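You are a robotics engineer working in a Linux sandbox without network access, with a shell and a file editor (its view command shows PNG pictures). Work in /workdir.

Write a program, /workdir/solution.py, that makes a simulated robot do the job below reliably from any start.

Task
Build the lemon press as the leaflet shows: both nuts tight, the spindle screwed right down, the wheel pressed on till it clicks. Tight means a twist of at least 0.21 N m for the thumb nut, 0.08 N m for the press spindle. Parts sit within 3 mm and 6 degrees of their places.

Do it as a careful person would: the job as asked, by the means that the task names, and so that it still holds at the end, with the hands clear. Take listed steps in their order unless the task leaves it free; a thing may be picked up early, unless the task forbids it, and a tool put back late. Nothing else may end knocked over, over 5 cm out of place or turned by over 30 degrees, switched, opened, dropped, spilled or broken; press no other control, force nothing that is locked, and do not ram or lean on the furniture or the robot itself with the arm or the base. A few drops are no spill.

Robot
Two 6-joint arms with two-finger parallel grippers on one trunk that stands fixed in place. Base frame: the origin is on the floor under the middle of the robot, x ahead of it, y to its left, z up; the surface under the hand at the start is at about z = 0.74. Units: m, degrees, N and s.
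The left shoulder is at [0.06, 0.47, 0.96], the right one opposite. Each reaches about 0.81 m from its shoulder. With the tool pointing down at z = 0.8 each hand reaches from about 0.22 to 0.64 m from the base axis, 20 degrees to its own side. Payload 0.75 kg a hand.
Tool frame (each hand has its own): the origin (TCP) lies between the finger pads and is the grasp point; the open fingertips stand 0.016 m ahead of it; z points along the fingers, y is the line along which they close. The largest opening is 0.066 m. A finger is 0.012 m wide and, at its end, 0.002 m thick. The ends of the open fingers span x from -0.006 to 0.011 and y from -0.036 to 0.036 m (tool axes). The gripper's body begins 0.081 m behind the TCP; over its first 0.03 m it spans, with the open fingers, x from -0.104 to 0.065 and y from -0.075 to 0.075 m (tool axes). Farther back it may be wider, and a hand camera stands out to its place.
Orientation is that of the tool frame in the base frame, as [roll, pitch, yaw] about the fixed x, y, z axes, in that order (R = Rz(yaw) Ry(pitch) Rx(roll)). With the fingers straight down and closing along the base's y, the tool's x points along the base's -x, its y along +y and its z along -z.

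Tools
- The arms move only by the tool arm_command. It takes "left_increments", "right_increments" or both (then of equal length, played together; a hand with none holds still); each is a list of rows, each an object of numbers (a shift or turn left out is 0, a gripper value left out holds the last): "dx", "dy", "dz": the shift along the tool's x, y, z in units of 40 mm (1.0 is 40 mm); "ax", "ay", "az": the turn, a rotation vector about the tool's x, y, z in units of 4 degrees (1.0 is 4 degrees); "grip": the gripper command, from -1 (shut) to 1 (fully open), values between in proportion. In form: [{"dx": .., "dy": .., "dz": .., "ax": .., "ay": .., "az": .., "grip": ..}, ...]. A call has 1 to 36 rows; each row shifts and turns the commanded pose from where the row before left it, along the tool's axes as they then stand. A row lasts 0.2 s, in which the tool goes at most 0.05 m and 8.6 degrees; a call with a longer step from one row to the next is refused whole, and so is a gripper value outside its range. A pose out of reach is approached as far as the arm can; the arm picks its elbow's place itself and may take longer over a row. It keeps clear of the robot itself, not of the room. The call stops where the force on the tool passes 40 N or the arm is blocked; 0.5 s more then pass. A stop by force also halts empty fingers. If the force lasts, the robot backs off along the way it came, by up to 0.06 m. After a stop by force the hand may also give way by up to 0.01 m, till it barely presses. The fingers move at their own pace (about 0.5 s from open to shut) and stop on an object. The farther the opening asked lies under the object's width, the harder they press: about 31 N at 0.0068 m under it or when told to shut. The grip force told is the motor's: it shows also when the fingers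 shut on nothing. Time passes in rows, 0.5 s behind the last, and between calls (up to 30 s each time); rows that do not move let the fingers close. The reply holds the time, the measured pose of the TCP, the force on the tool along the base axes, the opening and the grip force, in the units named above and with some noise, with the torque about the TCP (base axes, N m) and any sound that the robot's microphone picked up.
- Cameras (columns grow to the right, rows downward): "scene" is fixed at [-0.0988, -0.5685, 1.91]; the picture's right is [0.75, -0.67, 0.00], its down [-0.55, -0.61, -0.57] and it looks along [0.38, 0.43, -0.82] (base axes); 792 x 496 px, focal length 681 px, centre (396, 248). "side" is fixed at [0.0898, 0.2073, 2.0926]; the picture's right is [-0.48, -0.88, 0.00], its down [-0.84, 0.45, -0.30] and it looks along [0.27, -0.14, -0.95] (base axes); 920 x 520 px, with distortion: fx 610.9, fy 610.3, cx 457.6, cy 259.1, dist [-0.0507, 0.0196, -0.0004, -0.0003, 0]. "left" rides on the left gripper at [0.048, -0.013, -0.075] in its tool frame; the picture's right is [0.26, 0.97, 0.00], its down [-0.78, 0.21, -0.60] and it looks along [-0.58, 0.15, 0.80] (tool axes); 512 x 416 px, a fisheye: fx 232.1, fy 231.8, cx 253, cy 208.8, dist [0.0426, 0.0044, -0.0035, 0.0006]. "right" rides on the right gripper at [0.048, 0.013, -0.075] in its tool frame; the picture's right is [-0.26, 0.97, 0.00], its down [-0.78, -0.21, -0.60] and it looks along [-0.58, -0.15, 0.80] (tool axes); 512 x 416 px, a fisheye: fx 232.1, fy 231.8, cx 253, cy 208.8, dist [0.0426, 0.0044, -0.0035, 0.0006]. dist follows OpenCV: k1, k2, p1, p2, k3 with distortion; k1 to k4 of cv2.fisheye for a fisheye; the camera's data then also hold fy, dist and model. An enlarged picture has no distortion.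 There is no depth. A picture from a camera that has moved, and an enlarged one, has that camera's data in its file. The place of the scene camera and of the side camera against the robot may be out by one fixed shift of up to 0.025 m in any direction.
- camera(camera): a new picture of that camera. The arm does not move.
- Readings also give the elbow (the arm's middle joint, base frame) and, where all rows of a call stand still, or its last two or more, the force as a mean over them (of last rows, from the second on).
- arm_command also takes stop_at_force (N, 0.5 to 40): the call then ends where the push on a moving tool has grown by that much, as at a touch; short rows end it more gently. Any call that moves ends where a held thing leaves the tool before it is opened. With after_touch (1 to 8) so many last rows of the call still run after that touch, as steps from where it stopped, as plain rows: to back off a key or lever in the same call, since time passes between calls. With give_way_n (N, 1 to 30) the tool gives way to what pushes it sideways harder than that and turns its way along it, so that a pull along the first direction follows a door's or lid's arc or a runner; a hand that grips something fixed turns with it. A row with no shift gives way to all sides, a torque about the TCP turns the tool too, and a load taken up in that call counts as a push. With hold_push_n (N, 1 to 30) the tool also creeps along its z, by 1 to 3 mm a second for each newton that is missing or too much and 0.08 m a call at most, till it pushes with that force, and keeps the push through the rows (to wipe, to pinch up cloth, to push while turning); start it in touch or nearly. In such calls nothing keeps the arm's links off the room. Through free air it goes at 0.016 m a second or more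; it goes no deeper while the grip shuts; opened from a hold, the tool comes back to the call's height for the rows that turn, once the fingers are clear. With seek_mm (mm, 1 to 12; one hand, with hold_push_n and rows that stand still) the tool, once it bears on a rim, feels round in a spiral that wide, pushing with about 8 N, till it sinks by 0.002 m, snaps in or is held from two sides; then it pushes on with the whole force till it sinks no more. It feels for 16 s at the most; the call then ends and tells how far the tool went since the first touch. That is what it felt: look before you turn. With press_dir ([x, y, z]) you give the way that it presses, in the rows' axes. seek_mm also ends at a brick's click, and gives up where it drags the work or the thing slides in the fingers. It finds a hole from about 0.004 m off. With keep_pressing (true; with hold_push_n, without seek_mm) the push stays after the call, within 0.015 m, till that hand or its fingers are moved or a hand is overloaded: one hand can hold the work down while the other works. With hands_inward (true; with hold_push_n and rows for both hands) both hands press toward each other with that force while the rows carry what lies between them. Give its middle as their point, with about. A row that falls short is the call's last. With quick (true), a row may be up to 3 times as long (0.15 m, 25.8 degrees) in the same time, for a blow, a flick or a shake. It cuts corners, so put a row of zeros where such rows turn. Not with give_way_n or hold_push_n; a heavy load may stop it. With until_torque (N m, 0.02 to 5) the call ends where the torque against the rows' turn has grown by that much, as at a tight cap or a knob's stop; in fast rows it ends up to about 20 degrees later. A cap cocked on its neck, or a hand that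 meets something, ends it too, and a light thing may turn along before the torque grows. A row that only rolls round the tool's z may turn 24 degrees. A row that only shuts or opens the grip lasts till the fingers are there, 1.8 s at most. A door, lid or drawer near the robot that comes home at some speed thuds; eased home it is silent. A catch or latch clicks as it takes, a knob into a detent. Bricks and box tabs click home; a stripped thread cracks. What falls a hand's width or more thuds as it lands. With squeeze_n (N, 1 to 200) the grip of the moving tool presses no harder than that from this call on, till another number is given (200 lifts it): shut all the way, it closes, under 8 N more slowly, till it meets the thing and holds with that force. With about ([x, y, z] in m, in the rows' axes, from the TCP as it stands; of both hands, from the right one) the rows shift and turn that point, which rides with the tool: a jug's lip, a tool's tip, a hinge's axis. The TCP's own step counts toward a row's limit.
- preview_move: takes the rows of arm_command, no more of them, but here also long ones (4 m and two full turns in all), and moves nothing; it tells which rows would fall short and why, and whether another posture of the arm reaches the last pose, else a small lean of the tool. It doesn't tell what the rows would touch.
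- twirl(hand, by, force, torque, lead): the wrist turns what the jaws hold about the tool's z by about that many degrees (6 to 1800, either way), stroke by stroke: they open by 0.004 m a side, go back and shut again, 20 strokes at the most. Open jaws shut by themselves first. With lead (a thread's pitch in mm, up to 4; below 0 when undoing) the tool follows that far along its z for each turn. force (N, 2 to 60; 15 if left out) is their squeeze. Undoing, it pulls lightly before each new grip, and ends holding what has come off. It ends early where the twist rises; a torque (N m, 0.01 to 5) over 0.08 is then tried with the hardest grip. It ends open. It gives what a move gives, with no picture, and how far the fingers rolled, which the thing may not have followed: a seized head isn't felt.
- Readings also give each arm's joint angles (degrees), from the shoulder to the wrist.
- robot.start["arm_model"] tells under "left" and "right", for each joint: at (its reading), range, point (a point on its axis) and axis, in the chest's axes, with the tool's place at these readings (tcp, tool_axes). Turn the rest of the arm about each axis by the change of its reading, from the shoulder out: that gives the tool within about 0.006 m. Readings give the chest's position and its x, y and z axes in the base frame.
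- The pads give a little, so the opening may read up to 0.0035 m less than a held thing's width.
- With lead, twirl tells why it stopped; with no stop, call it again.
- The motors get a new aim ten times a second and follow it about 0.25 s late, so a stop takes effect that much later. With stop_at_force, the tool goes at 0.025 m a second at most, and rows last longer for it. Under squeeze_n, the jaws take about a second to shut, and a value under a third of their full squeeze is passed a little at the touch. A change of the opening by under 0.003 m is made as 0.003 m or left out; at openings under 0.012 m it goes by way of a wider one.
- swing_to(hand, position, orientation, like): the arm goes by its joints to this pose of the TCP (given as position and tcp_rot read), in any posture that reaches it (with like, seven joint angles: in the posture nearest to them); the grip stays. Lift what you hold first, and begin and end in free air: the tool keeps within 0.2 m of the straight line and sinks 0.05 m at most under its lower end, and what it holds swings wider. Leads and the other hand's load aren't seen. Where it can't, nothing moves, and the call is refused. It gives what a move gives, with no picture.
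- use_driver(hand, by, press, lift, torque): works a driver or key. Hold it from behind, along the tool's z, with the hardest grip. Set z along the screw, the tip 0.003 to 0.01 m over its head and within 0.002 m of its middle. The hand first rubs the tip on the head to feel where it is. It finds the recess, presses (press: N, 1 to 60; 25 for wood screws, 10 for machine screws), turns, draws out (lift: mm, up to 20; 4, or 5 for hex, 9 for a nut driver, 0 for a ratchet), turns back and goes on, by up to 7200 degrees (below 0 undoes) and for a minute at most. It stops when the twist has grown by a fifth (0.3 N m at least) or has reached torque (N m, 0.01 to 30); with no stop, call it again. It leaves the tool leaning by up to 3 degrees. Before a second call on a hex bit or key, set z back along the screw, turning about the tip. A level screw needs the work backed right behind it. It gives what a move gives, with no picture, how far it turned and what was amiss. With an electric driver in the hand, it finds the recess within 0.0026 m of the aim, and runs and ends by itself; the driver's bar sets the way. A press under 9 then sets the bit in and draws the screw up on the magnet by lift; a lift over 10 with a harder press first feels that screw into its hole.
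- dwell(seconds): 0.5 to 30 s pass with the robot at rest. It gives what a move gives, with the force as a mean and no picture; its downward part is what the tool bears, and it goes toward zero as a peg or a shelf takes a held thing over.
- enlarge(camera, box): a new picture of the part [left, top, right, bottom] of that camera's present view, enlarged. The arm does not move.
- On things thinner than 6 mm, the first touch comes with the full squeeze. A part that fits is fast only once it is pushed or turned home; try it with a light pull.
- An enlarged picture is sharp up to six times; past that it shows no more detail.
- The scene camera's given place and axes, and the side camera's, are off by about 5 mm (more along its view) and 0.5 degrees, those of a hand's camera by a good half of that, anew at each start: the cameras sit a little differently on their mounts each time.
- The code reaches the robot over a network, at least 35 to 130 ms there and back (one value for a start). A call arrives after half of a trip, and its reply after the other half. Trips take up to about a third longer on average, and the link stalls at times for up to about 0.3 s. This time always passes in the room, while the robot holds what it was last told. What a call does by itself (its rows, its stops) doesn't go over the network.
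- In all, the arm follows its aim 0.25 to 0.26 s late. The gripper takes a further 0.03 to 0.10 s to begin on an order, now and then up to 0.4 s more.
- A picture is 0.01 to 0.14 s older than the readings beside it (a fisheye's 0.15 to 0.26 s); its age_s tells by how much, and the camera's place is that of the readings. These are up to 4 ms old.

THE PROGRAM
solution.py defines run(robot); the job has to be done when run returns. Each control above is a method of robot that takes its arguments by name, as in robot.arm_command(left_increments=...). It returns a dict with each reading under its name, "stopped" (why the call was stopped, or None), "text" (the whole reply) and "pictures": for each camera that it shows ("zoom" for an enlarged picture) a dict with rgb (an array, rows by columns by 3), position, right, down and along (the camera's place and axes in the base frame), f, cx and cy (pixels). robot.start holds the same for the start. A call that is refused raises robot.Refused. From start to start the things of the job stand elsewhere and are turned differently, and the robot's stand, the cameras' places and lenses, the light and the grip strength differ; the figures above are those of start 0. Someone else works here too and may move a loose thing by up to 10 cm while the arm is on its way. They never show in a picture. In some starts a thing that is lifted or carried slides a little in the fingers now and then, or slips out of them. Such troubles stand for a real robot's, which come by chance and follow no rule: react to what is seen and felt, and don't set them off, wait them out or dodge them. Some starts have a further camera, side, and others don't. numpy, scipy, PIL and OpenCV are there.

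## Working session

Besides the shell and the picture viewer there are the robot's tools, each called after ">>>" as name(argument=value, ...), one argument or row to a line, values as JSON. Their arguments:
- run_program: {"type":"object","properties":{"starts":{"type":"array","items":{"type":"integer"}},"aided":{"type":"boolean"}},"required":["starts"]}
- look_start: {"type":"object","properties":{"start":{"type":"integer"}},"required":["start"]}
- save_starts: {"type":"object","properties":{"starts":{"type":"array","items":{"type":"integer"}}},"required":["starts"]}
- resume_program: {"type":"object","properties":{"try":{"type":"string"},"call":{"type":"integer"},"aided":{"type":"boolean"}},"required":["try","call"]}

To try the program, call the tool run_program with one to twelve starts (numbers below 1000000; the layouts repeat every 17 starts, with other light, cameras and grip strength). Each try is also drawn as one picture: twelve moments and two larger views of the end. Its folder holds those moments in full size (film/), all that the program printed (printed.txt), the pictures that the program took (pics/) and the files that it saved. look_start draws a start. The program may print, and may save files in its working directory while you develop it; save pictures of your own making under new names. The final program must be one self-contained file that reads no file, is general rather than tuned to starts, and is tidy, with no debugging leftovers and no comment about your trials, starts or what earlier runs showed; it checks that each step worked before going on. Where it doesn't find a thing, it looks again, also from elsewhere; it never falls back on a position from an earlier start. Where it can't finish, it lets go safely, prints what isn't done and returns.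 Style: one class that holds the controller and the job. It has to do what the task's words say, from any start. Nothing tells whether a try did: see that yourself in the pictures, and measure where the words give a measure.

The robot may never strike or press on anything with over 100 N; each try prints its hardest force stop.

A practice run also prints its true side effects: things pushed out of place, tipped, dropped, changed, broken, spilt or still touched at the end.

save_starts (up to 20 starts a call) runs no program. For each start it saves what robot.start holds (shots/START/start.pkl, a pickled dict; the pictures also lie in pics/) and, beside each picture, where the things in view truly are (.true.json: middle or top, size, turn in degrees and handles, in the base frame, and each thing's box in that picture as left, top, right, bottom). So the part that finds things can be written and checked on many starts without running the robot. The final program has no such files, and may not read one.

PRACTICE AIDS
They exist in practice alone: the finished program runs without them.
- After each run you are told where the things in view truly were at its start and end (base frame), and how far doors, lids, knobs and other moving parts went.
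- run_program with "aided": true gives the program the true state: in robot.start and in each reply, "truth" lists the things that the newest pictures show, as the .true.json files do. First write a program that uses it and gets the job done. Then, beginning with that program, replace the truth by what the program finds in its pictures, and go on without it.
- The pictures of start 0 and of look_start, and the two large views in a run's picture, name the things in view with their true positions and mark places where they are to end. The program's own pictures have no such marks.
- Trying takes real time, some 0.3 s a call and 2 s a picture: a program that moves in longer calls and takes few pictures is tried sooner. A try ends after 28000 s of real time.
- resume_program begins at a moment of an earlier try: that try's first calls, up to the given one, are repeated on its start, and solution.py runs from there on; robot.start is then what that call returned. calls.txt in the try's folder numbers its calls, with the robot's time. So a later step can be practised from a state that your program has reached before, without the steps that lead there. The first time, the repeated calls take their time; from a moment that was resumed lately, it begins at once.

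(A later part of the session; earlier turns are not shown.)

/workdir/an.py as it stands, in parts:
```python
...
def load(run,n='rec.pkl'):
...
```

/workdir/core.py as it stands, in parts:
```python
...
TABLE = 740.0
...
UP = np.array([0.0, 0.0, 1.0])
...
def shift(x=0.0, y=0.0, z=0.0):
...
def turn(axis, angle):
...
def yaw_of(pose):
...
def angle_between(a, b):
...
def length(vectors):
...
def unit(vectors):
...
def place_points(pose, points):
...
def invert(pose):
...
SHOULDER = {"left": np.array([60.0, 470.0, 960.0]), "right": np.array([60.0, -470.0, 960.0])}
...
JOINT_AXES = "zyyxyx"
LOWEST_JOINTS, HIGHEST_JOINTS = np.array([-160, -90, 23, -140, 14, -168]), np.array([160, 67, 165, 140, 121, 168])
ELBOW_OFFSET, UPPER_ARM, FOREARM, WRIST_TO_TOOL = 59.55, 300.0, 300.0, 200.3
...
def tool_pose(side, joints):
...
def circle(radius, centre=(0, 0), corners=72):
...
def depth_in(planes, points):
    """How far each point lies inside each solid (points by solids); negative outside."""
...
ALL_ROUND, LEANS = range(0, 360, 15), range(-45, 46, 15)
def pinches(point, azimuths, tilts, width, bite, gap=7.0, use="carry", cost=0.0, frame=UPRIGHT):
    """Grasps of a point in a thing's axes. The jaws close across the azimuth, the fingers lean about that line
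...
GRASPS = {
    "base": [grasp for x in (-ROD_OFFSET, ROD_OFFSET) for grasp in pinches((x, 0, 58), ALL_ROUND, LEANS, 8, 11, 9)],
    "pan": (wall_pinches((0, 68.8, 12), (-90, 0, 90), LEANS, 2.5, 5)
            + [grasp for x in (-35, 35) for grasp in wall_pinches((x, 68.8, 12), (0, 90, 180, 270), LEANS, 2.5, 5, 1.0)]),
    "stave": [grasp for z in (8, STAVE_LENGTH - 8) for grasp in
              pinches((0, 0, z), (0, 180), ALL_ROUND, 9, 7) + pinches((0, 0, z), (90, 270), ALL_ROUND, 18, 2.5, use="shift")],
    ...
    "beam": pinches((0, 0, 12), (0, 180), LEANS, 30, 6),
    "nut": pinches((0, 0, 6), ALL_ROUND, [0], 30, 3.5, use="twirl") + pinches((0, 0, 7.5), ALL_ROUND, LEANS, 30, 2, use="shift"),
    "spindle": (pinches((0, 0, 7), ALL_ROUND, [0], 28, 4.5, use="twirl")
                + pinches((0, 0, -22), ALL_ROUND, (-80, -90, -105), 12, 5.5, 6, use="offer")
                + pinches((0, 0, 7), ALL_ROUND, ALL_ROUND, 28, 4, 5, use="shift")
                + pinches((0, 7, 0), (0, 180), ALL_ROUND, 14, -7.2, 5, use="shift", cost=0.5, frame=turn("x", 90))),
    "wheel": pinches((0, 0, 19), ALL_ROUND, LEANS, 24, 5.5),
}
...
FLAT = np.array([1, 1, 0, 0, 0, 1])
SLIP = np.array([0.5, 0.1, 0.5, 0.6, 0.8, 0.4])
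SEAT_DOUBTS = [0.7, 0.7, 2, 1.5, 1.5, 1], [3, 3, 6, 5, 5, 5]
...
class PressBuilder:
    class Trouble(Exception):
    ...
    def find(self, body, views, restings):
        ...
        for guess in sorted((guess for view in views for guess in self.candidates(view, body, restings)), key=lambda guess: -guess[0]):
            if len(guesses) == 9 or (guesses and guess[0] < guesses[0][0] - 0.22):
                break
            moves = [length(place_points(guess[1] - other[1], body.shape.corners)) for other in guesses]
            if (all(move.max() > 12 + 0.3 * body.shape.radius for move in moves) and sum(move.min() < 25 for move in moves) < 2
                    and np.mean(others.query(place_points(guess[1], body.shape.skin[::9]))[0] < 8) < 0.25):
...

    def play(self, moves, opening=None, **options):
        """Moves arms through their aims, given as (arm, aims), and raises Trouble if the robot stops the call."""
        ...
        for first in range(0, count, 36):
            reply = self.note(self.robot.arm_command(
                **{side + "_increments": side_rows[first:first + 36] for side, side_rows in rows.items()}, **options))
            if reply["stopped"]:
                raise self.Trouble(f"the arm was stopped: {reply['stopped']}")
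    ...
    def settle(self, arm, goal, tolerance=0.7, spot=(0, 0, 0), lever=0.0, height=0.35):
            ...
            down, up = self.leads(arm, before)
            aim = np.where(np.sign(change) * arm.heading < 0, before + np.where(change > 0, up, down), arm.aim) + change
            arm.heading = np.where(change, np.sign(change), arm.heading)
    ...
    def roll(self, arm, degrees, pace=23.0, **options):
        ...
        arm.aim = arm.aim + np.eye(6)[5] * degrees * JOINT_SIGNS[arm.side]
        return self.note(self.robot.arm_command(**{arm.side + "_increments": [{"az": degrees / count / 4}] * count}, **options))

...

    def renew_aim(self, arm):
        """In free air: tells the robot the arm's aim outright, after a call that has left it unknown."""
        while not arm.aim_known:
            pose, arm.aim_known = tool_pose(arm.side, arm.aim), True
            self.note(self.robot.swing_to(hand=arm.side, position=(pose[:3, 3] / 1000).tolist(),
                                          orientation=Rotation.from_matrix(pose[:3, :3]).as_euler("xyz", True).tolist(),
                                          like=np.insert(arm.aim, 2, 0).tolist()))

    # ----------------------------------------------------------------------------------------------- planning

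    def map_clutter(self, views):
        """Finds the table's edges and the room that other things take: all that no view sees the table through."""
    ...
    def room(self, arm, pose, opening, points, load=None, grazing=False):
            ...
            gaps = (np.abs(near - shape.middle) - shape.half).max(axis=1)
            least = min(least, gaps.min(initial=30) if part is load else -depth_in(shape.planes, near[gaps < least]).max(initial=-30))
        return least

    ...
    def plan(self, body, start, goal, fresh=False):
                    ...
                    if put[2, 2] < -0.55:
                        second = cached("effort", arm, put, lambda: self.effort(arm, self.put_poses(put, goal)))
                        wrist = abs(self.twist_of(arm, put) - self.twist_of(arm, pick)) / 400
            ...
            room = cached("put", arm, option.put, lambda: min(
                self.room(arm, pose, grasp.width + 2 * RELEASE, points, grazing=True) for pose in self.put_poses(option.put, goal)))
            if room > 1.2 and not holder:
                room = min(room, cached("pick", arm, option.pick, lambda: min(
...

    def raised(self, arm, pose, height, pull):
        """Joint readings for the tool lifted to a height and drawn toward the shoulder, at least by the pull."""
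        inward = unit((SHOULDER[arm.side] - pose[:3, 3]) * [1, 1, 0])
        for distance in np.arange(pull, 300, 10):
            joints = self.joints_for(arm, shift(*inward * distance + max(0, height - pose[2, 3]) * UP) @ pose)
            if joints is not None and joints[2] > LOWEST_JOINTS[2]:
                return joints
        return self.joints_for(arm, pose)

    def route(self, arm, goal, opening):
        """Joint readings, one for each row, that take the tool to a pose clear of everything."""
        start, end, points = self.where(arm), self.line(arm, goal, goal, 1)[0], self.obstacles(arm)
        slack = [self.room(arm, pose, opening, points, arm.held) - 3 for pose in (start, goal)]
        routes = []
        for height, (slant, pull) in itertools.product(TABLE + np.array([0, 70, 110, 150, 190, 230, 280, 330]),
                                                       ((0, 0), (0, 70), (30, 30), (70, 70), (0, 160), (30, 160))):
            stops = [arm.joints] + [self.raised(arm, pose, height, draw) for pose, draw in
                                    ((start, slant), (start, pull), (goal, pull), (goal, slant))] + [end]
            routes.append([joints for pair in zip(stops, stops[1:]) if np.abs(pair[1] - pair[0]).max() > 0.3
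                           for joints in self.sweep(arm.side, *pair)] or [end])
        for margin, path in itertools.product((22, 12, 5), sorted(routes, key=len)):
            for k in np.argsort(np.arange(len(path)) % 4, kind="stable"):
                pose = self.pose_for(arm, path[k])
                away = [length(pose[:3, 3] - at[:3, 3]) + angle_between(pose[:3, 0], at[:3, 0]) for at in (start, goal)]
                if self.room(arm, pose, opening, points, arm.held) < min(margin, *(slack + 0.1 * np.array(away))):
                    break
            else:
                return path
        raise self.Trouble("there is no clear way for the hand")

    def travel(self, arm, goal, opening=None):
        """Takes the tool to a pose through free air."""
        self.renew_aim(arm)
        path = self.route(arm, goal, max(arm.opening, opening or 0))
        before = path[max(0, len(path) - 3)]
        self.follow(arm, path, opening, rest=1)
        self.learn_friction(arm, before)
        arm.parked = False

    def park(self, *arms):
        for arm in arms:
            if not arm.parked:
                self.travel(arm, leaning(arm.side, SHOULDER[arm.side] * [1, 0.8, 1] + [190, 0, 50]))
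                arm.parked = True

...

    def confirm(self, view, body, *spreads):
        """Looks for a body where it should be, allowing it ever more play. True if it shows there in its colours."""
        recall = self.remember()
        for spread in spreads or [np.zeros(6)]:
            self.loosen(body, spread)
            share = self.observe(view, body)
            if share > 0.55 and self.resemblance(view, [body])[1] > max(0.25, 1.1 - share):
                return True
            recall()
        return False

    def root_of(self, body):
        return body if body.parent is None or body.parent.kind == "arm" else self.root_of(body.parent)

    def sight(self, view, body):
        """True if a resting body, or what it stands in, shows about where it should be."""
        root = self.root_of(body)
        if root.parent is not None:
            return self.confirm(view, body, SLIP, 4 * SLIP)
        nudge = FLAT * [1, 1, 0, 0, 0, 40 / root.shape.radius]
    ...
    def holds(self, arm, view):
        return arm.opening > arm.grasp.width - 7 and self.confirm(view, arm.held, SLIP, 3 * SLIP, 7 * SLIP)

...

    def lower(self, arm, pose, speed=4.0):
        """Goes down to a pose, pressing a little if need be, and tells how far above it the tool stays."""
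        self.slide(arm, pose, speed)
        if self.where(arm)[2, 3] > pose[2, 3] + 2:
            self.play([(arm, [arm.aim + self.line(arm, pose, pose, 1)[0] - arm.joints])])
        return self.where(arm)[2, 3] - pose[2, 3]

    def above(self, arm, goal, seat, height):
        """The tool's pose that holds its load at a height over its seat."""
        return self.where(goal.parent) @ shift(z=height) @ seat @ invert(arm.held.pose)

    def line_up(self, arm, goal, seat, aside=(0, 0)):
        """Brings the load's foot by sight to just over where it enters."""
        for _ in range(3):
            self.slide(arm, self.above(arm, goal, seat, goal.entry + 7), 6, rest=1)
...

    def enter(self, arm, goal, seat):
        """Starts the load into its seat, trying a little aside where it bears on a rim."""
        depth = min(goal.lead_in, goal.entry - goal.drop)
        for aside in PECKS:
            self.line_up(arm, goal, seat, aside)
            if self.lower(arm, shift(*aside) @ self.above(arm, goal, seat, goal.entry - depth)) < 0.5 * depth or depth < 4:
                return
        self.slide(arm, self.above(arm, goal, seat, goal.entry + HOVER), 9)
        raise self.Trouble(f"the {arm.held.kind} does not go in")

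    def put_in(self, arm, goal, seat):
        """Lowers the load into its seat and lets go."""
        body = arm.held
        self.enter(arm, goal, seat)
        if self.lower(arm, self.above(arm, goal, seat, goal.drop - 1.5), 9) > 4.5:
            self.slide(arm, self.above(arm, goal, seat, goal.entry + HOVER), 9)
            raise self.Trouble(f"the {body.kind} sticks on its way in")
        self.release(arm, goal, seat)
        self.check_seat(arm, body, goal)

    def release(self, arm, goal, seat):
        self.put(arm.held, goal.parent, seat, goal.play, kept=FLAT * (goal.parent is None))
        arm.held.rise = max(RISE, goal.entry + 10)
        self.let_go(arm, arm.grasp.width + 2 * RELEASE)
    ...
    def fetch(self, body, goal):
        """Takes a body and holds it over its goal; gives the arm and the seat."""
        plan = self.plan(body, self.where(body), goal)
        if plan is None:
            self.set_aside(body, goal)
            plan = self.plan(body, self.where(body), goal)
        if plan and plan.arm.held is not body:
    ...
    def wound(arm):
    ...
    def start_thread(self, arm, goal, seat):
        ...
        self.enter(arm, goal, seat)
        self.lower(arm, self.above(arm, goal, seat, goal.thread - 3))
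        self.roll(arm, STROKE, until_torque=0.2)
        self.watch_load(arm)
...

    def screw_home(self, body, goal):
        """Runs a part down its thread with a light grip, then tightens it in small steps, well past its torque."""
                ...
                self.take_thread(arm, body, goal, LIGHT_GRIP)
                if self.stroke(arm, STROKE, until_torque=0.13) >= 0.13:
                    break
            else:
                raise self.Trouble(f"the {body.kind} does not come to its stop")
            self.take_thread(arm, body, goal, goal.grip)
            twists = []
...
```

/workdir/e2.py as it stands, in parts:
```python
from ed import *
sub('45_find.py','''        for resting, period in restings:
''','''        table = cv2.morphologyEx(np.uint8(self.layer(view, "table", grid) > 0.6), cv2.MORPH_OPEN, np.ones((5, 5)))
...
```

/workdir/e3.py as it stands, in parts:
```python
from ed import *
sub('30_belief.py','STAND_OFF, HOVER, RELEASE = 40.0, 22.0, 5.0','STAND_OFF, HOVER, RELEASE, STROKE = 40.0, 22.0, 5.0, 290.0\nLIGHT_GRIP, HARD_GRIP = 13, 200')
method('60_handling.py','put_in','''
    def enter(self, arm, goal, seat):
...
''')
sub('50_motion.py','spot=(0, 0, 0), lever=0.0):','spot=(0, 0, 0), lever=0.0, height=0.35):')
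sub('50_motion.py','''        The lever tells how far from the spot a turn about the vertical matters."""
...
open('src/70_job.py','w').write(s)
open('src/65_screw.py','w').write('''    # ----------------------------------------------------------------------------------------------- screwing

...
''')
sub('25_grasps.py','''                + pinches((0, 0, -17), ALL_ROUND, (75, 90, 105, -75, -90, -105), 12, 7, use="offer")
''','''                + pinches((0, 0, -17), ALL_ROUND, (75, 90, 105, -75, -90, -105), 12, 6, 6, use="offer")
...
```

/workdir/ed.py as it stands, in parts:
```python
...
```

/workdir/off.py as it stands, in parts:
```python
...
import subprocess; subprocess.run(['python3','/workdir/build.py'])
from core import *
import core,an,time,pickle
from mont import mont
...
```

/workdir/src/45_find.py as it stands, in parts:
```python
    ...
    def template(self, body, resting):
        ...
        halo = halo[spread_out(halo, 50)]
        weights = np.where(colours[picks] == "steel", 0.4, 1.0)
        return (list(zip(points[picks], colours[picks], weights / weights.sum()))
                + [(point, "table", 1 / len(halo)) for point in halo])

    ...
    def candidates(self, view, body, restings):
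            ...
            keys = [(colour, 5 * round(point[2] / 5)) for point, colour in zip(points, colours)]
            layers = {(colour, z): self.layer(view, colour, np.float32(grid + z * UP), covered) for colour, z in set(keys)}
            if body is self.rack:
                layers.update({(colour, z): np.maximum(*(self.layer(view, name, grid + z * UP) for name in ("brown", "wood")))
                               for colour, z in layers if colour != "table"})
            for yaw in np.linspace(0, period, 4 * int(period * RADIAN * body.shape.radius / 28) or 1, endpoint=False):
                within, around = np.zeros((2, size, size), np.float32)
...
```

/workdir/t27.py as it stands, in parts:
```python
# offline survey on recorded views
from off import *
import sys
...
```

View /workdir/v/a.png

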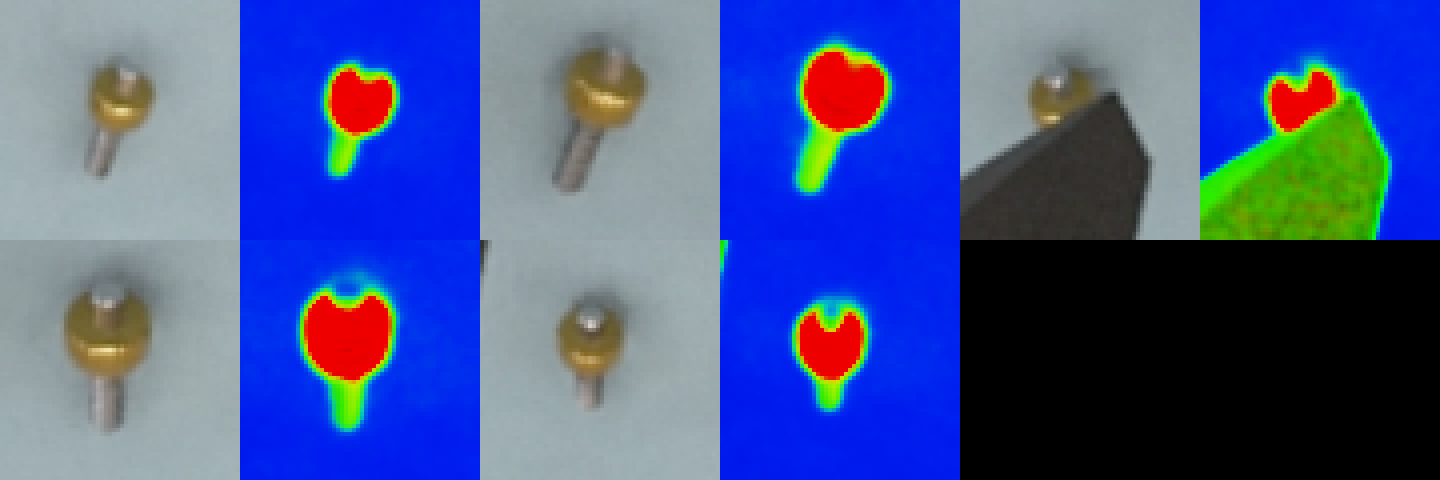

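```bash
cd /workdir && python3 - <<'E'
from ed import *
f='45_find.py'
sub(f,'''            layers = {(colour, z): self.layer(view, colour, np.float32(grid + z * UP), covered) for colour, z in set(keys)}
            if body is self.rack:
                layers.update({(colour, z): np.maximum(*(self.layer(view, name, grid + z * UP) for name in ("brown", "wood")))
                               for colour, z in layers if colour != "table"})
''','''            layers = {(colour, z): self.layer(view, colour, np.float32(grid + z * UP), set(colours), covered) for colour, z in set(keys)}
''')
method(f,'layer','''
    def layer(self, view, colour, grid, palette=(), covered=0):
        """How well a colour fits what the view shows at each point of a grid, where no other thing covers it.
        As a thing hides parts of itself, the other colours of its palette fit nearly as well."""
        colours, unseen = self.colours(view), 0.55 if colour == "table" else 0.25
        pixels = self.project(view.picture, place_points(invert(self.where(view.camera)), grid)).astype(np.float32)
        fits = np.max([colours[colour]] + [0.8 * colours[other] for other in palette if "table" not in (colour, other)], axis=0)
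        fits = np.maximum(fits * (1 - covered) * (1 - colours["dark"]), unseen * np.maximum(colours["dark"], covered))
        return cv2.remap(fits, pixels, None, cv2.INTER_LINEAR, borderValue=unseen)
''')
sub(f,'''        weights = np.where(colours[picks] == "steel", 0.4, 1.0)
        return (list(zip(points[picks], colours[picks], weights / weights.sum()))
''','''        return ([(points[k], colours[k], 1 / len(picks)) for k in picks]
''')
E
python3 t37.py;  export OMP_NUM_THREADS=1; (python3 t36.py 017_start12 spindle,nut > v/o1.txt 2>&1 & python3 t36.py 017_start15 spindle,nut > v/o2.txt 2>&1; wait); cat v/o1.txt v/o2.txt
```

```text
4 [(0.79, 158), (0.76, 146), (0.73, -45), (0.73, 169), (0.73, -169), (0.73, -158), (0.73, -146)]
5 [(0.78, 158), (0.76, 146), (0.74, -146), (0.74, -135), (0.74, -158), (0.73, 169), (0.73, -45)]
6 [(0.69, -101), (0.68, -112), (0.68, 124), (0.68, -146), (0.68, -135), (0.68, -67), (0.68, -124)]
14 [(0.78, 158), (0.77, 146), (0.74, 135), (0.73, 124), (0.73, -79), (0.73, -67), (0.73, -112)]
15 [(0.76, 158), (0.74, 146), (0.73, -67), (0.73, 135), (0.73, -56), (0.73, 124), (0.73, -90)]
017_start12 spindle True
   (580,-383,158) 2.4 4:63,83,94 5:57,82,94 6:57,81,85 14:72,84,93 15:59,82,94
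   (326,47,101) -0.4 7:0,58,88 3:0,41,87 10:0,67,91
   (323,47,68) -0.4 7:0,57,88 3:0,40,83 10:0,71,87
   (775,338,-101) -0.2 1:43,48,43
   (578,-378,-146) -0.1 5:0,69,88 4:0,68,89 6:47,49,87 14:0,66,87 15:42,62,89
   (781,422,-90) -0.2 1:0,47,47
   (779,-618,-101) 0.0
   (529,-589,-169) -0.2 16:0,36,58
   (779,-486,-101) -0.2 5:52,22,52
017_start12 nut True
   (326,56,0) 2.0 7:85,91,93 3:72,83,85 10:78,91,93
   (281,-27,0) 0.8 3:67,83,89 7:80,68,66
   (601,287,0) -0.3 1:0,51,52
   (605,-104,0) -0.3 14:0,56,41
017_start15 spindle True
   (588,-394,180) 2.3 5:62,82,94 4:53,82,94 6:52,82,86 14:62,84,92 15:54,83,93
   (280,35,79) -0.4 7:0,58,88 3:0,27,77
   (286,47,-135) -0.4 7:0,61,83 3:0,35,70
   (585,-392,-146) 0.3 15:49,72,87 4:0,66,87 5:41,69,87 6:0,81,86 14:0,71,84
   (783,-643,-90) 0.0
   (783,-598,-90) 0.0
   (783,-565,-90) 0.0
   (790,316,-90) -0.2 9:0,63,43
   (783,-433,-90) -0.2 5:0,46,47
017_start15 nut True
   (280,44,0) 1.0 7:79,90,92 3:79,75,61
   (302,-50,0) 0.9 3:66,86,90 7:84,79,67
   (596,210,0) -0.3 9:43,53,43
   (594,-181,0) -0.2 5:0,58,44
   (593,-22,0) -0.2 2:0,50,32
   (593,15,0) -0.3 12:0,50,34
```

```bash
cd /workdir && python3 - <<'E'
from ed import *
sub('45_find.py','len(guesses) == 9','len(guesses) == 11')
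sub('45_find.py','for move in moves) < 2','for move in moves) < 3')
E
python3 build.py; cp core.py core_bg.py; sed 's/from off import \*/from off_bg import */' t27.py > t27bg.py; sed 's/^import subprocess.*//; s/from core import/from core_bg import/; s/import core,/import /' off.py > off_bg.py
export OMP_NUM_THREADS=1; nohup python3 t27bg.py 017_start{7,1,14,16,10,3,4,5,6,8} 010_start{0,2,7} > v/o1.txt 2>&1 &
cat > t38.py <<'E'
# why can't the far spindle be taken
from mock import *
np.set_printoptions(precision=1,suppress=True,linewidth=200)
b=Mock.__new__(Mock); b.__dict__.update(pickle.load(open('runs/017_start1/after_fit_nuts_802.pkl','rb')))
arm=b.arms['right']; body=b.spindle; S=b.where(body); print(S[:3,3],yaw_of(S),'stand',b.where(b.stand)[:2,3],yaw_of(b.where(b.stand)))
pts=b.obstacles(body,*b.arms.values()); own=place_points(S,body.shape.skin); R=[]
for k,g in enumerate(GRASPS['spindle']):
    p=S@g.pose
    if p[2,2]>-.5: continue
    e=b.effort(arm,b.pick_poses(p,20))
    if e<np.inf:
        rooms=[b.room(arm,q,g.opening,pts,grazing=True) for q in b.pick_poses(p,20)]; rt=b.room(arm,p,g.opening,pts[:0],grazing=True)
        R.append((min(rooms),g.use,g.width,round(angle_between(p[:3,2],-UP)),round(float(e),1),np.array(rooms),round(float(rt),1),round(float(b.room(arm,p,g.opening,own)),1),b.joints_for(arm,p)))
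for r in sorted(R,key=lambda r:-r[0])[:8]: print(*r[1:])
near=b.clutter[length(b.clutter[:,:2]-S[:2,3])<110]; print(len(near))
im=np.full((600,600,3),255,np.uint8)
for P,c in ((pts,(0,0,0)),(near,(0,0,255)),(own,(255,0,0))):
    for p in P: cv2.circle(im,(int(300-(p[1]-S[1,3])*2),int(300-(p[0]-S[0,3])*2)),1,c,-1)
cv2.line(im,(300,300),(int(300+(470+S[1,3])*2),int(300+(S[0,3]-60)*2)),(0,160,0))
rec=pickle.load(open('runs/017_start1/rec.pkl','rb')); ims=[im]
for k in (16,18):
    p=rec[k]['pictures'].get('right'); ims.append(cv2.resize(cv2.imdecode(p['rgb'],1)[60:260,200:400,::-1],None,fx=3,fy=3,interpolation=cv2.INTER_CUBIC))
mont(ims,'v/a.png',3,.8)
E
python3 t38.py
```

```text
[ 691.8 -180.4  753.6] -135.13892640394212 stand [ 599.  -159.8] -88.12480035828044
shift 28 32 1.1 [24.  17.2 -0.7 22. ] -0.7 0.9 [ 24.5  63.6  47.4  -1.5  38.9 125.7]
shift 28 32 0.9 [25.3 21.5 -4.6 25.6] -4.6 0.6 [ 25.   64.3  45.5  -2.   40.  -53.6]
shift 28 43 1.7 [11.4  3.6 -6.5 11. ] -6.5 0.5 [19.9 61.  57.8 35.4 27.6 89.1]
shift 28 43 1.7 [ 12.3   7.8 -13.1  15.1] -13.1 -0.1 [ 20.4  61.   57.1  34.   27.9 -89.2]
shift 28 55 3.1 [  4.2  -1.8 -16.8   4.8] -16.8 -0.4 [  16.    63.1   59.9   73.5   33.5 -129. ]
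shift 28 55 2.7 [  2.7  -6.8 -18.3   1.7] -18.3 -18.3 [15.5 63.6 59.8 74.  33.8 50.2]
shift 28 41 2.2 [ 26.7  18.6 -35.5  23.2] -35.5 -2.0 [ 31.7  65.8  46.4 -40.   43.1 156.4]
shift 28 44 2.9 [ 13.4   6.2 -44.1  11. ] -44.1 -2.7 [ 27.1  59.2  62.  -30.5  20.  147.2]
0
```

View /workdir/v/a.png

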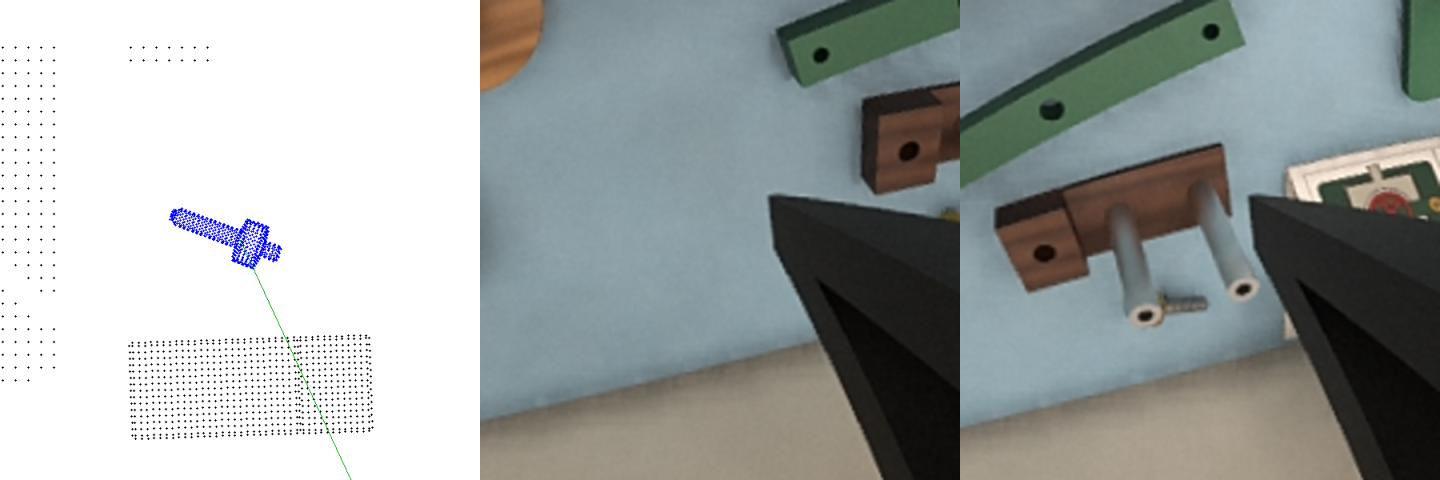

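```bash
cd /workdir && sed -n '24,72p' runs/017_start3/log.txt | grep -v "confirm\|set_grip" | cut -c1-130 | uniq -c | head -40; sed -n '470,510p' runs/017_start10/log.txt | grep -v "False"| cut -c1-130; python3 show.py 017_start10 378 382-398 -s .7 -n 4
```

```text
      1 ===== draw_base_near 20 t 27.0 real 151 cpu 31
      1 [20 t27]> draw_base_near
      1  [20] plan_base -> # 1 
      1  [20 t27]> set_aside nut . #
      2   [20] plan nut -> <left cost 0.02 tilt 0/0 shift>  
      1   [20 t27]> pick L nut .
      1    [21] travel R -> None miss [-0.7 -0.9  2.6] n1 
      1    [21 t60]> close_in L nut .
      1     [22] travel L -> None miss [ 1.3 -0.6  0.8] n1 
      1     [26] settle L -> None miss [-0.1  0.5 -0.7] n1 
      1     [29] settle L -> None miss [ 0.8  0.2 -0.1] n2 
      1   [32] plan nut -> <left cost 0.01 tilt 0/1 shift>  
      1   [33] travel L -> None miss [ 2.  -0.3  1.3] n1 
      1   [34 t76]> put_in L . [290. 196. 740.   0.   0.   0.]
      1    [34 t76]> line_up L . [290. 196. 740.   0.   0.   0.] (0,0)
      1     [40] settle L -> None miss [-0.2 -0.3 -1.9] n4 
      1    [41] lower L -> 1.11 miss [-0.1 -0.3  1.1] n1 
      1    [43] lower L -> 2.60 miss [ 0.2 -0.3  2.6] n2 
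      1    [45 t88]> check_seat L nut .
      1  [46 t88]> set_aside nut . #
      2   [46] plan nut -> <right cost 0.05 tilt 0/0 twirl>  
      1   [46 t88]> pick R nut .
      1    [48] travel L -> None miss [ 0.3 -0.7  1. ] n2 
      1    [48 t93]> close_in R nut .
      1     [49] travel R -> None miss [-0.1  1.1 -1.5] n1 
      1     [52] settle R -> None miss [-1.  -1.4 -1.7] n0 
      1     [53] settle R -> None miss [-0.4 -0.4  0.2] n0 
      1   [56] plan nut -> None  
      1   TROUBLE set_aside the nut cannot be taken to its place from where it is
      1 [56 t104]> recover
      1 [57 t104]> draw_base_near
      1  [57] plan_base -> # 1 
      1  [57 t104]> set_aside nut . #
      1   [57] plan nut -> None  
===== fit_ram 368 t 520.8 real 832 cpu 78
[368] plan ram -> <left cost 1.57 tilt 30/30 carry>  
[368 t521]> pick L ram .
 [368 t521]> close_in L ram .
  [370] travel L -> None miss [-0.7  1.7 -0.3] n2 cpu1.5
  [371] confirm ram -> True [-3.9  0.8 -0.2 -0.   0.1  0.1] [0.91, [1.0, 0.88, 0.91]] 
  [373] confirm ram -> True [-0.5 -0.1  0.2 -0.1 -0.   0. ] [0.93, [1.0, 0.88, 0.75]] 
  [373] settle L -> None miss [-0.3  1.5 -1.3] n0 
  [375] settle L -> None miss [-0.2 -0.2 -0.3] n1 
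  [376] set_grip L ->  open 26.6 f 33.3 
 [378] confirm ram -> True [ 0.8 -0.4  0.7 -0.4 -0.5 -0. ] [0.93, [1.0, 0.88, 0.66]] 
[378] plan ram -> <left cost 0.95 tilt 30/30 carry>  
TROUBLE travel the arm was stopped: stopped in row 6 (left hand): the held thing left the tool; the commanded pose is now the meas
[379 t540]> recover
 [380 t540]> search ram
  [380 t540]> look_round [648.7 285.2 770. ]
   [382] travel L -> None miss [ 0.7 -0.4  1.5] n2 
   [384] travel L -> None miss [-1.2  0.1 -1.7] n1 
   [386] travel L -> None miss [ 1.4 -0.6  2.6] n1 
  [387] find ram -> True [660.8 254.7 740.   -0.5   0.    0. ] cpu1.9
[387] plan ram -> <left cost 2.01 tilt 30/30 carry>  cpu1.1
[387 t552]> pick L ram .
 [387 t552]> close_in L ram .
  [388] travel L -> None miss [-1.7  0.7 -2.5] n1 
  [389] confirm ram -> True [-1.6  1.1  0.8  0.   0.  -0.1] [0.82, [1.0, 0.79, 0.64]] 
  [391] confirm ram -> True [-0.   0.4  0.5  0.  -0.1  0. ] [0.94, [1.0, 0.74, 0.62]] 
  [391] settle L -> None miss [-0.4  1.7 -1.1] n0 
  [394] settle L -> None miss [ 0.2 -0.6  0.6] n2 
  [395] set_grip L ->  open 26.6 f 33.3 
 [397] confirm ram -> True [-0.   0.3  0.   0.1 -0.4 -0. ] [0.97, [0.95, 0.62, 0.51]] 
[397] plan ram -> <left cost 1.13 tilt 30/30 carry>  
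TROUBLE travel there is no clear way for the hand
[397 t567]> recover
 [398] confirm ram -> True [-0. -0.  0. -0. -0. -0.] [0.97, [0.95, 0.62, 0.49]] 
[398] plan ram -> <left cost 1.14 tilt 30/30 carry>  
TROUBLE travel there is no clear way for the hand
[398 t567]> recover
 [399] confirm ram -> True [-0.  0. -0.  0. -0. -0.] [0.98, [0.93, 0.64, 0.49]] 
```

View /workdir/v/a.png

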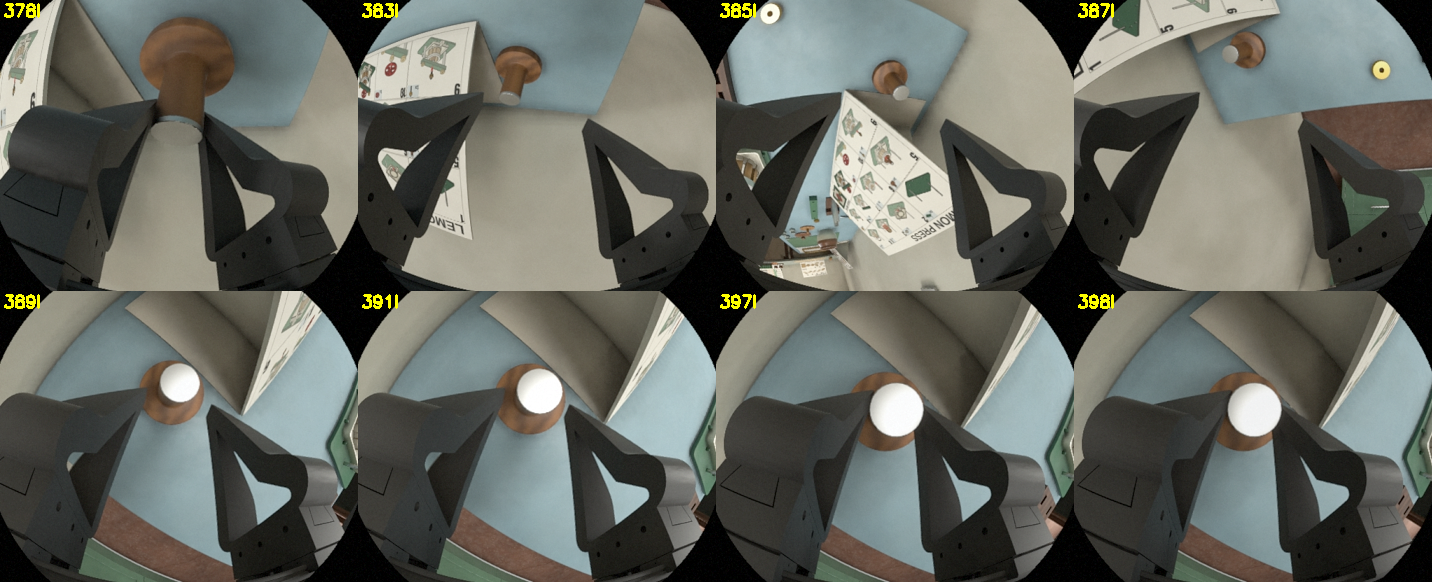

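```bash
cd /workdir && cat v/o1.txt | cut -c1-400 | sed 's/([0-9,-]*)//g'; python3 - <<'E'
from ed import *
# ---- kinematics limits, grasps
sub('10_geometry.py','np.array([-160, -90, 23, -140, 14, -168]), np.array([160, 67, 165, 140, 121, 168])','np.array([-165, -95, 18, -145, 9, -173]), np.array([165, 70, 168, 145, 125, 173])')
sub('25_grasps.py','''pinches((0, 0, 6), ALL_ROUND, [0], 30, 3.5, use="twirl")''','''pinches((0, 0, 6), ALL_ROUND, [0], 30, 2.3, use="twirl")''')
sub('25_grasps.py','''                + pinches((0, 0, 7), ALL_ROUND, ALL_ROUND, 28, 4, 5, use="shift")
''','''                + pinches((0, 0, 7), ALL_ROUND, ALL_ROUND, 28, 4, 5, use="shift")
                + pinches((0, 0, 7), np.arange(0, 360, 7.5), np.arange(-135, -44, 7.5), 28, 1.5, 5, use="shift", cost=0.5)
''')
f='55_plan.py'
sub(f,'''            least = min(least, gaps.min(initial=30) if part is load else -depth_in(shape.planes, near[gaps < least]).max(initial=-30))
''','''            least = min(least, -depth_in(shape.planes, near[gaps < least]).max(initial=-30))
''')
method(f,'effort','''
    def effort(self, arm, poses, reserve=True):
        """How hard a hand finds it to take these poses: stretch, lean and twist. Infinite if it cannot,
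        or if that leaves no reserve for corrections."""
        joints, spare = [], reserve * np.array([5, 4, 9, 5, 5, 5])
        for pose in poses:
            joints.append(self.joints_for(arm, pose))
            if joints[-1] is None or np.any(joints[-1] < LOWEST_JOINTS + spare) or np.any(joints[-1] > HIGHEST_JOINTS - spare):
                return np.inf
        _, _, elbow, roll, pitch, twist = np.abs(joints).T
        return ((max(0, 55 - elbow.min()) / 22) ** 2 + (angle_between(poses[0][:3, 2], -UP) / 40) ** 2
                + (twist.max() / 170) ** 4 + (roll.max() / 90) ** 2 + max(0, 30 - pitch.min()) / 15)
''')
sub(f,'''lambda: self.effort(arm, self.put_poses(put, goal)))''','''lambda: self.effort(arm, self.put_poses(put, goal), not holder))''')
sub(f,'''                self.room(arm, pose, grasp.width + 2 * RELEASE, points, grazing=True) for pose in self.put_poses(option.put, goal)))
''','''                self.room(arm, shift(z=3 * bool(holder)) @ pose, grasp.width + 2 * RELEASE, points, grazing=True)
                for pose in self.put_poses(option.put, goal))) + bool(holder)
''')
sub(f,'joints[2] > LOWEST_JOINTS[2]:','joints[2] > LOWEST_JOINTS[2] + 5:')
method(f,'route','''
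    def route(self, arm, goal, opening):
        """Joint readings, one for each row, that take the tool to a pose clear of everything."""
        start, points = self.where(arm), self.obstacles(arm)
        slack = np.array([self.room(arm, pose, opening, points, arm.held) - 3 for pose in (start, goal)])

        def is_clear(path, margin):
            for k in np.argsort(np.arange(len(path)) % 4, kind="stable"):
                pose = self.pose_for(arm, path[k])
                away = [length(pose[:3, 3] - at[:3, 3]) + angle_between(pose[:3, 0], at[:3, 0]) for at in (start, goal)]
                if self.room(arm, pose, opening, points, arm.held) < min(margin, *(slack + 0.1 * np.array(away))):
                    return False
            return True

        def paths_between(first, last):
            for height, (slant, pull) in itertools.product(TABLE + np.array([0, 70, 110, 150, 190, 230, 280, 330]),
                                                           ((0, 0), (0, 70), (30, 30), (70, 70), (0, 160), (30, 160))):
                stops = [arm.joints] + [self.raised(arm, *stop) for stop in ((first, 0, 0), (first, height, slant), (first, height, pull),
                                                                             (last, height, pull), (last, height, slant), (last, 0, 0))]
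                stops += self.line(arm, goal, goal, 1)
                yield [joints for pair in zip(stops, stops[1:]) if np.abs(pair[1] - pair[0]).max() > 0.3
                       for joints in self.sweep(arm.side, *pair)] or stops[-1:]

        def roomier(pose):
            asides = [pose] + [shift(*step, 10) @ pose for step in circle(30, corners=12)]
            return max((aside for aside in asides if aside is pose or self.effort(arm, [aside], False) < np.inf),
                       key=lambda aside: min(20, self.room(arm, aside, opening, points, arm.held)))

        for margins, sidestep in (((22, 12, 5), False), ((12, 5, 1), True)):
            paths = sorted(paths_between(*map(roomier, (start, goal))) if sidestep else paths_between(start, goal), key=len)
            for margin, path in itertools.product(margins, paths):
                if is_clear(path, margin):
                    return path
        raise self.Trouble("there is no clear way for the hand")
''')
method(f,'raised','''
    def raised(self, arm, pose, height, pull):
        """Joint readings for the tool lifted to a height and drawn toward the shoulder, at least by the pull."""
        inward, rise = unit((SHOULDER[arm.side] - pose[:3, 3]) * [1, 1, 0]), max(0, height - pose[2, 3])
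        for distance in np.arange(pull, 300 * bool(rise or pull), 10):
            joints = self.joints_for(arm, shift(*inward * distance + rise * UP) @ pose)
            if joints is not None and joints[2] > LOWEST_JOINTS[2] + 5:
                return joints
        return self.line(arm, pose, pose, 1)[0]
''')
# ---- motion
f='50_motion.py'
sub(f,'''    def play(self, moves''','''    def command(self, control, **arguments):
        """Calls one of the robot's controls and takes over its readings."""
        try:
            return self.note(control(**arguments))
        except self.robot.Refused as refusal:
            for arm in self.arms.values():
                arm.aim, arm.aim_known = arm.joints, False
            raise self.Trouble(f"a move was refused: {refusal}") from refusal

    def play(self, moves''')
sub(f,'''            reply = self.note(self.robot.arm_command(
                **{side + "_increments": side_rows[first:first + 36] for side, side_rows in rows.items()}, **options))
''','''            reply = self.command(self.robot.arm_command, **options,
                                 **{side + "_increments": side_rows[first:first + 36] for side, side_rows in rows.items()})
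''')
sub(f,'''        return self.note(self.robot.arm_command(**{arm.side + "_increments": [{"az": degrees / count / 4}] * count}, **options))''',
'''        return self.command(self.robot.arm_command, **options, **{arm.side + "_increments": [{"az": degrees / count / 4}] * count})''')
sub(f,'np.sign(change) * arm.heading < 0, before','(change != 0) & (np.sign(change) != arm.heading), before')
method(f,'renew_aim','''
    def renew_aim(self, arm):
        """In free air: tells the robot outright an aim that holds the arm still, after a call that has left it unknown."""
        if not arm.aim_known:
            arm.aim, arm.aim_known, arm.heading = arm.joints + self.leads(arm, arm.joints).mean(axis=0), True, np.zeros(6)
            pose = tool_pose(arm.side, arm.aim)
            self.command(self.robot.swing_to, hand=arm.side, position=(pose[:3, 3] / 1000).tolist(), like=np.insert(arm.aim, 2, 0).tolist(),
                         orientation=Rotation.from_matrix(pose[:3, :3]).as_euler("xyz", True).tolist())
            if not arm.aim_known:
                raise self.Trouble("the arm is not free to move")
''')
# ---- handling
f='60_handling.py'
method(f,'confirm','''
    def confirm(self, view, body, *spreads):
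        """Looks for a body where it should be, allowing it more play only where that fits clearly better.
        True if it shows there in its colours."""
        recall = best = self.remember()
        needed = 0.55
        for spread in spreads or [np.zeros(6)]:
            self.loosen(body, spread)
            share = self.observe(view, body)
            if share > needed and self.resemblance(view, [body])[1] > max(0.25, 1.1 - share):
                best, needed = self.remember(), share + 0.13
            recall()
            if needed > 0.88:
                break
        best()
        return best is not recall
''')
sub(f,'return self.confirm(view, body, SLIP, 4 * SLIP)','return self.confirm(view, body, *SLIPS)')
sub(f,'self.confirm(view, arm.held, SLIP, 3 * SLIP, 7 * SLIP)','self.confirm(view, arm.held, *SLIPS)')
sub('30_belief.py','SLIP = np.array([0.5, 0.1, 0.5, 0.6, 0.8, 0.4])','SLIPS = [0.5, 0.1, 0.5, 0.6, 0.8, 0.4], [1.5, 0.3, 1.5, 1.8, 2.4, 1.2], [4, 0.3, 8, 1.5, 4, 1], [3, 0.5, 3, 4, 12, 3]')
method(f,'lower','''
    def lower(self, arm, pose, speed=4.0):
        """Goes down to a pose in short stages, pressing a little if need be, and tells how far above it the tool stays."""
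        distance = self.where(arm)[2, 3] - pose[2, 3]
        for height in np.linspace(distance, 0, int(max(distance, 0) / 18) + 2)[1:]:
            stage = shift(z=height) @ pose
            self.slide(arm, stage, speed)
            lag = self.where(arm)[2, 3] - stage[2, 3]
            if lag > (5 if height else 2):
                self.play([(arm, [arm.aim + (self.line(arm, stage, stage, 1)[0] - arm.joints) * min(1, 6 / lag)])])
                if self.where(arm)[2, 3] > stage[2, 3] + 5:
                    break
        return self.where(arm)[2, 3] - pose[2, 3]
''')
method(f,'enter','''
    def enter(self, arm, goal, seat):
        """Starts the load into its seat, trying a little aside where it bears on a rim or gives way in the fingers."""
        depth = min(goal.lead_in, goal.entry - goal.drop)
        for aside in PECKS:
            self.line_up(arm, goal, seat, aside)
            lag = self.lower(arm, shift(*aside) @ self.above(arm, goal, seat, goal.entry - depth))
            if depth < 4:
                return
            if lag < 0.5 * depth:
                self.watch_load(arm)
                load = invert(self.where(goal.parent)) @ self.where(arm.held)
                if place_points(load - seat, arm.held.shape.corners)[:, 2].max() < goal.entry - depth + 5.5:
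                    return
        self.back_out(arm, goal, seat, "does not go in")

    def back_out(self, arm, goal, seat, complaint):
        """Lifts a load that is stuck straight out of its seat, and raises Trouble."""
        load = invert(self.where(goal.parent)) @ self.where(arm.held)
        rise = goal.entry + HOVER - place_points(load - seat, arm.held.shape.corners)[:, 2].min()
        self.slide(arm, shift(z=rise) @ self.where(arm), 7)
        raise self.Trouble(f"the {arm.held.kind} {complaint}")
''')
sub(f,'''9) > 4.5:
            self.slide(arm, self.above(arm, goal, seat, goal.entry + HOVER), 9)
            raise self.Trouble(f"the {body.kind} sticks on its way in")
''','''6) > 4.5:
            self.back_out(arm, goal, seat, "sticks on its way in")
''')
sub(f,'''        plan = self.plan(body, self.where(body), goal)
        if plan is None:
            self.set_aside(body, goal)
''','''        if self.where(body)[2, 3] < 0:
            self.lost = self.root_of(body)
            raise self.Trouble(f"the {self.lost.kind} has not been found")
        plan = self.plan(body, self.where(body), goal)
        if plan is None:
            self.set_aside(body, goal)
''')
# ---- screwing
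f='65_screw.py'
sub(f,'''        self.lower(arm, self.above(arm, goal, seat, goal.thread - 3))
''','''        if self.lower(arm, self.above(arm, goal, seat, goal.thread - 3), 3) > 6.5:
            self.back_out(arm, goal, seat, "sticks before its thread")
''')
sub(f,'''        self.renew_aim(arm)
        self.roll(arm, -self.wound(arm))
''','''        self.renew_aim(arm)
        sunk = wound_back()[2, 3] - self.where(arm)[2, 3]
        if sunk > 0.5:
            self.slide(arm, shift(z=sunk + 1) @ self.where(arm), 2, rest=1)
        self.roll(arm, -self.wound(arm))
''')
sub(f,'''    def screw_home(self''','''    def catch_thread(self, arm, body, goal):
        """Lifts a part that has slid past the start of its thread, and lets it down on that slowly."""
        for height in (goal.thread + 4, goal.thread - 3):
            before = self.where(arm)
            self.slide(arm, shift(z=goal.seat[2, 3] + height - body.pose[2, 3]) @ before, 1.2, rest=1)
            body.pose = shift(z=self.where(arm)[2, 3] - before[2, 3]) @ body.pose
        self.loosen(body, [0, 0, 2, 0, 0, 0])

    def screw_home(self''')
sub(f,'''            else:
                raise self.Trouble(f"the {body.kind} does not come to its stop")''','''            else:
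                self.catch_thread(arm, body, goal)
                raise self.Trouble(f"the {body.kind} does not come to its stop")''')
sub(f,'''                if self.stroke(arm, STROKE, until_torque=0.13) >= 0.13:''','''                near = body.pose[2, 3] < goal.seat[2, 3] + 2 + goal.pitch
                if self.stroke(arm, STROKE, 12 if near else 23, until_torque=0.13) >= 0.13:''')
E
python3 - <<'E'
import numpy as np
from core import *
T=np.eye(4)-turn('z',30); print(place_points(T,np.ones((1,3))))
E
```

```text
start7 18 68s bas3.6/-0.2 rac3.5/-0.2 pan1.7/-0.1 sta1.2/-0.2 bea4.5/0.8 whe2.3 hoo4.0/-0.2 ram3.1/-0.2 spi2.1/1.2 nut1.9/1.4 nut1.4/-0.3
start1 8 31s bas2.0/-0.2 rac1.2/-0.2 pan1.4/1.1 sta1.5/-0.2 bea2.4/0.4 whe1.0 hoo2.1/0.0 ram1.1/0.0 SPINDLE!0.0/0.0 nut1.4/1.2 nut1.2/-0.2
tart14 18 55s bas3.2/0.4 rac2.7/-0.2 pan2.3/1.9 sta2.3/-0.2 bea3.7/-0.2 whe1.3 hoo4.5/0.0 ram3.0/-0.2 spi1.2/0.0 nut2.7/1.1 nut1.1/-0.2
[[ 0.6339746 -0.3660254  0.       ]]
```

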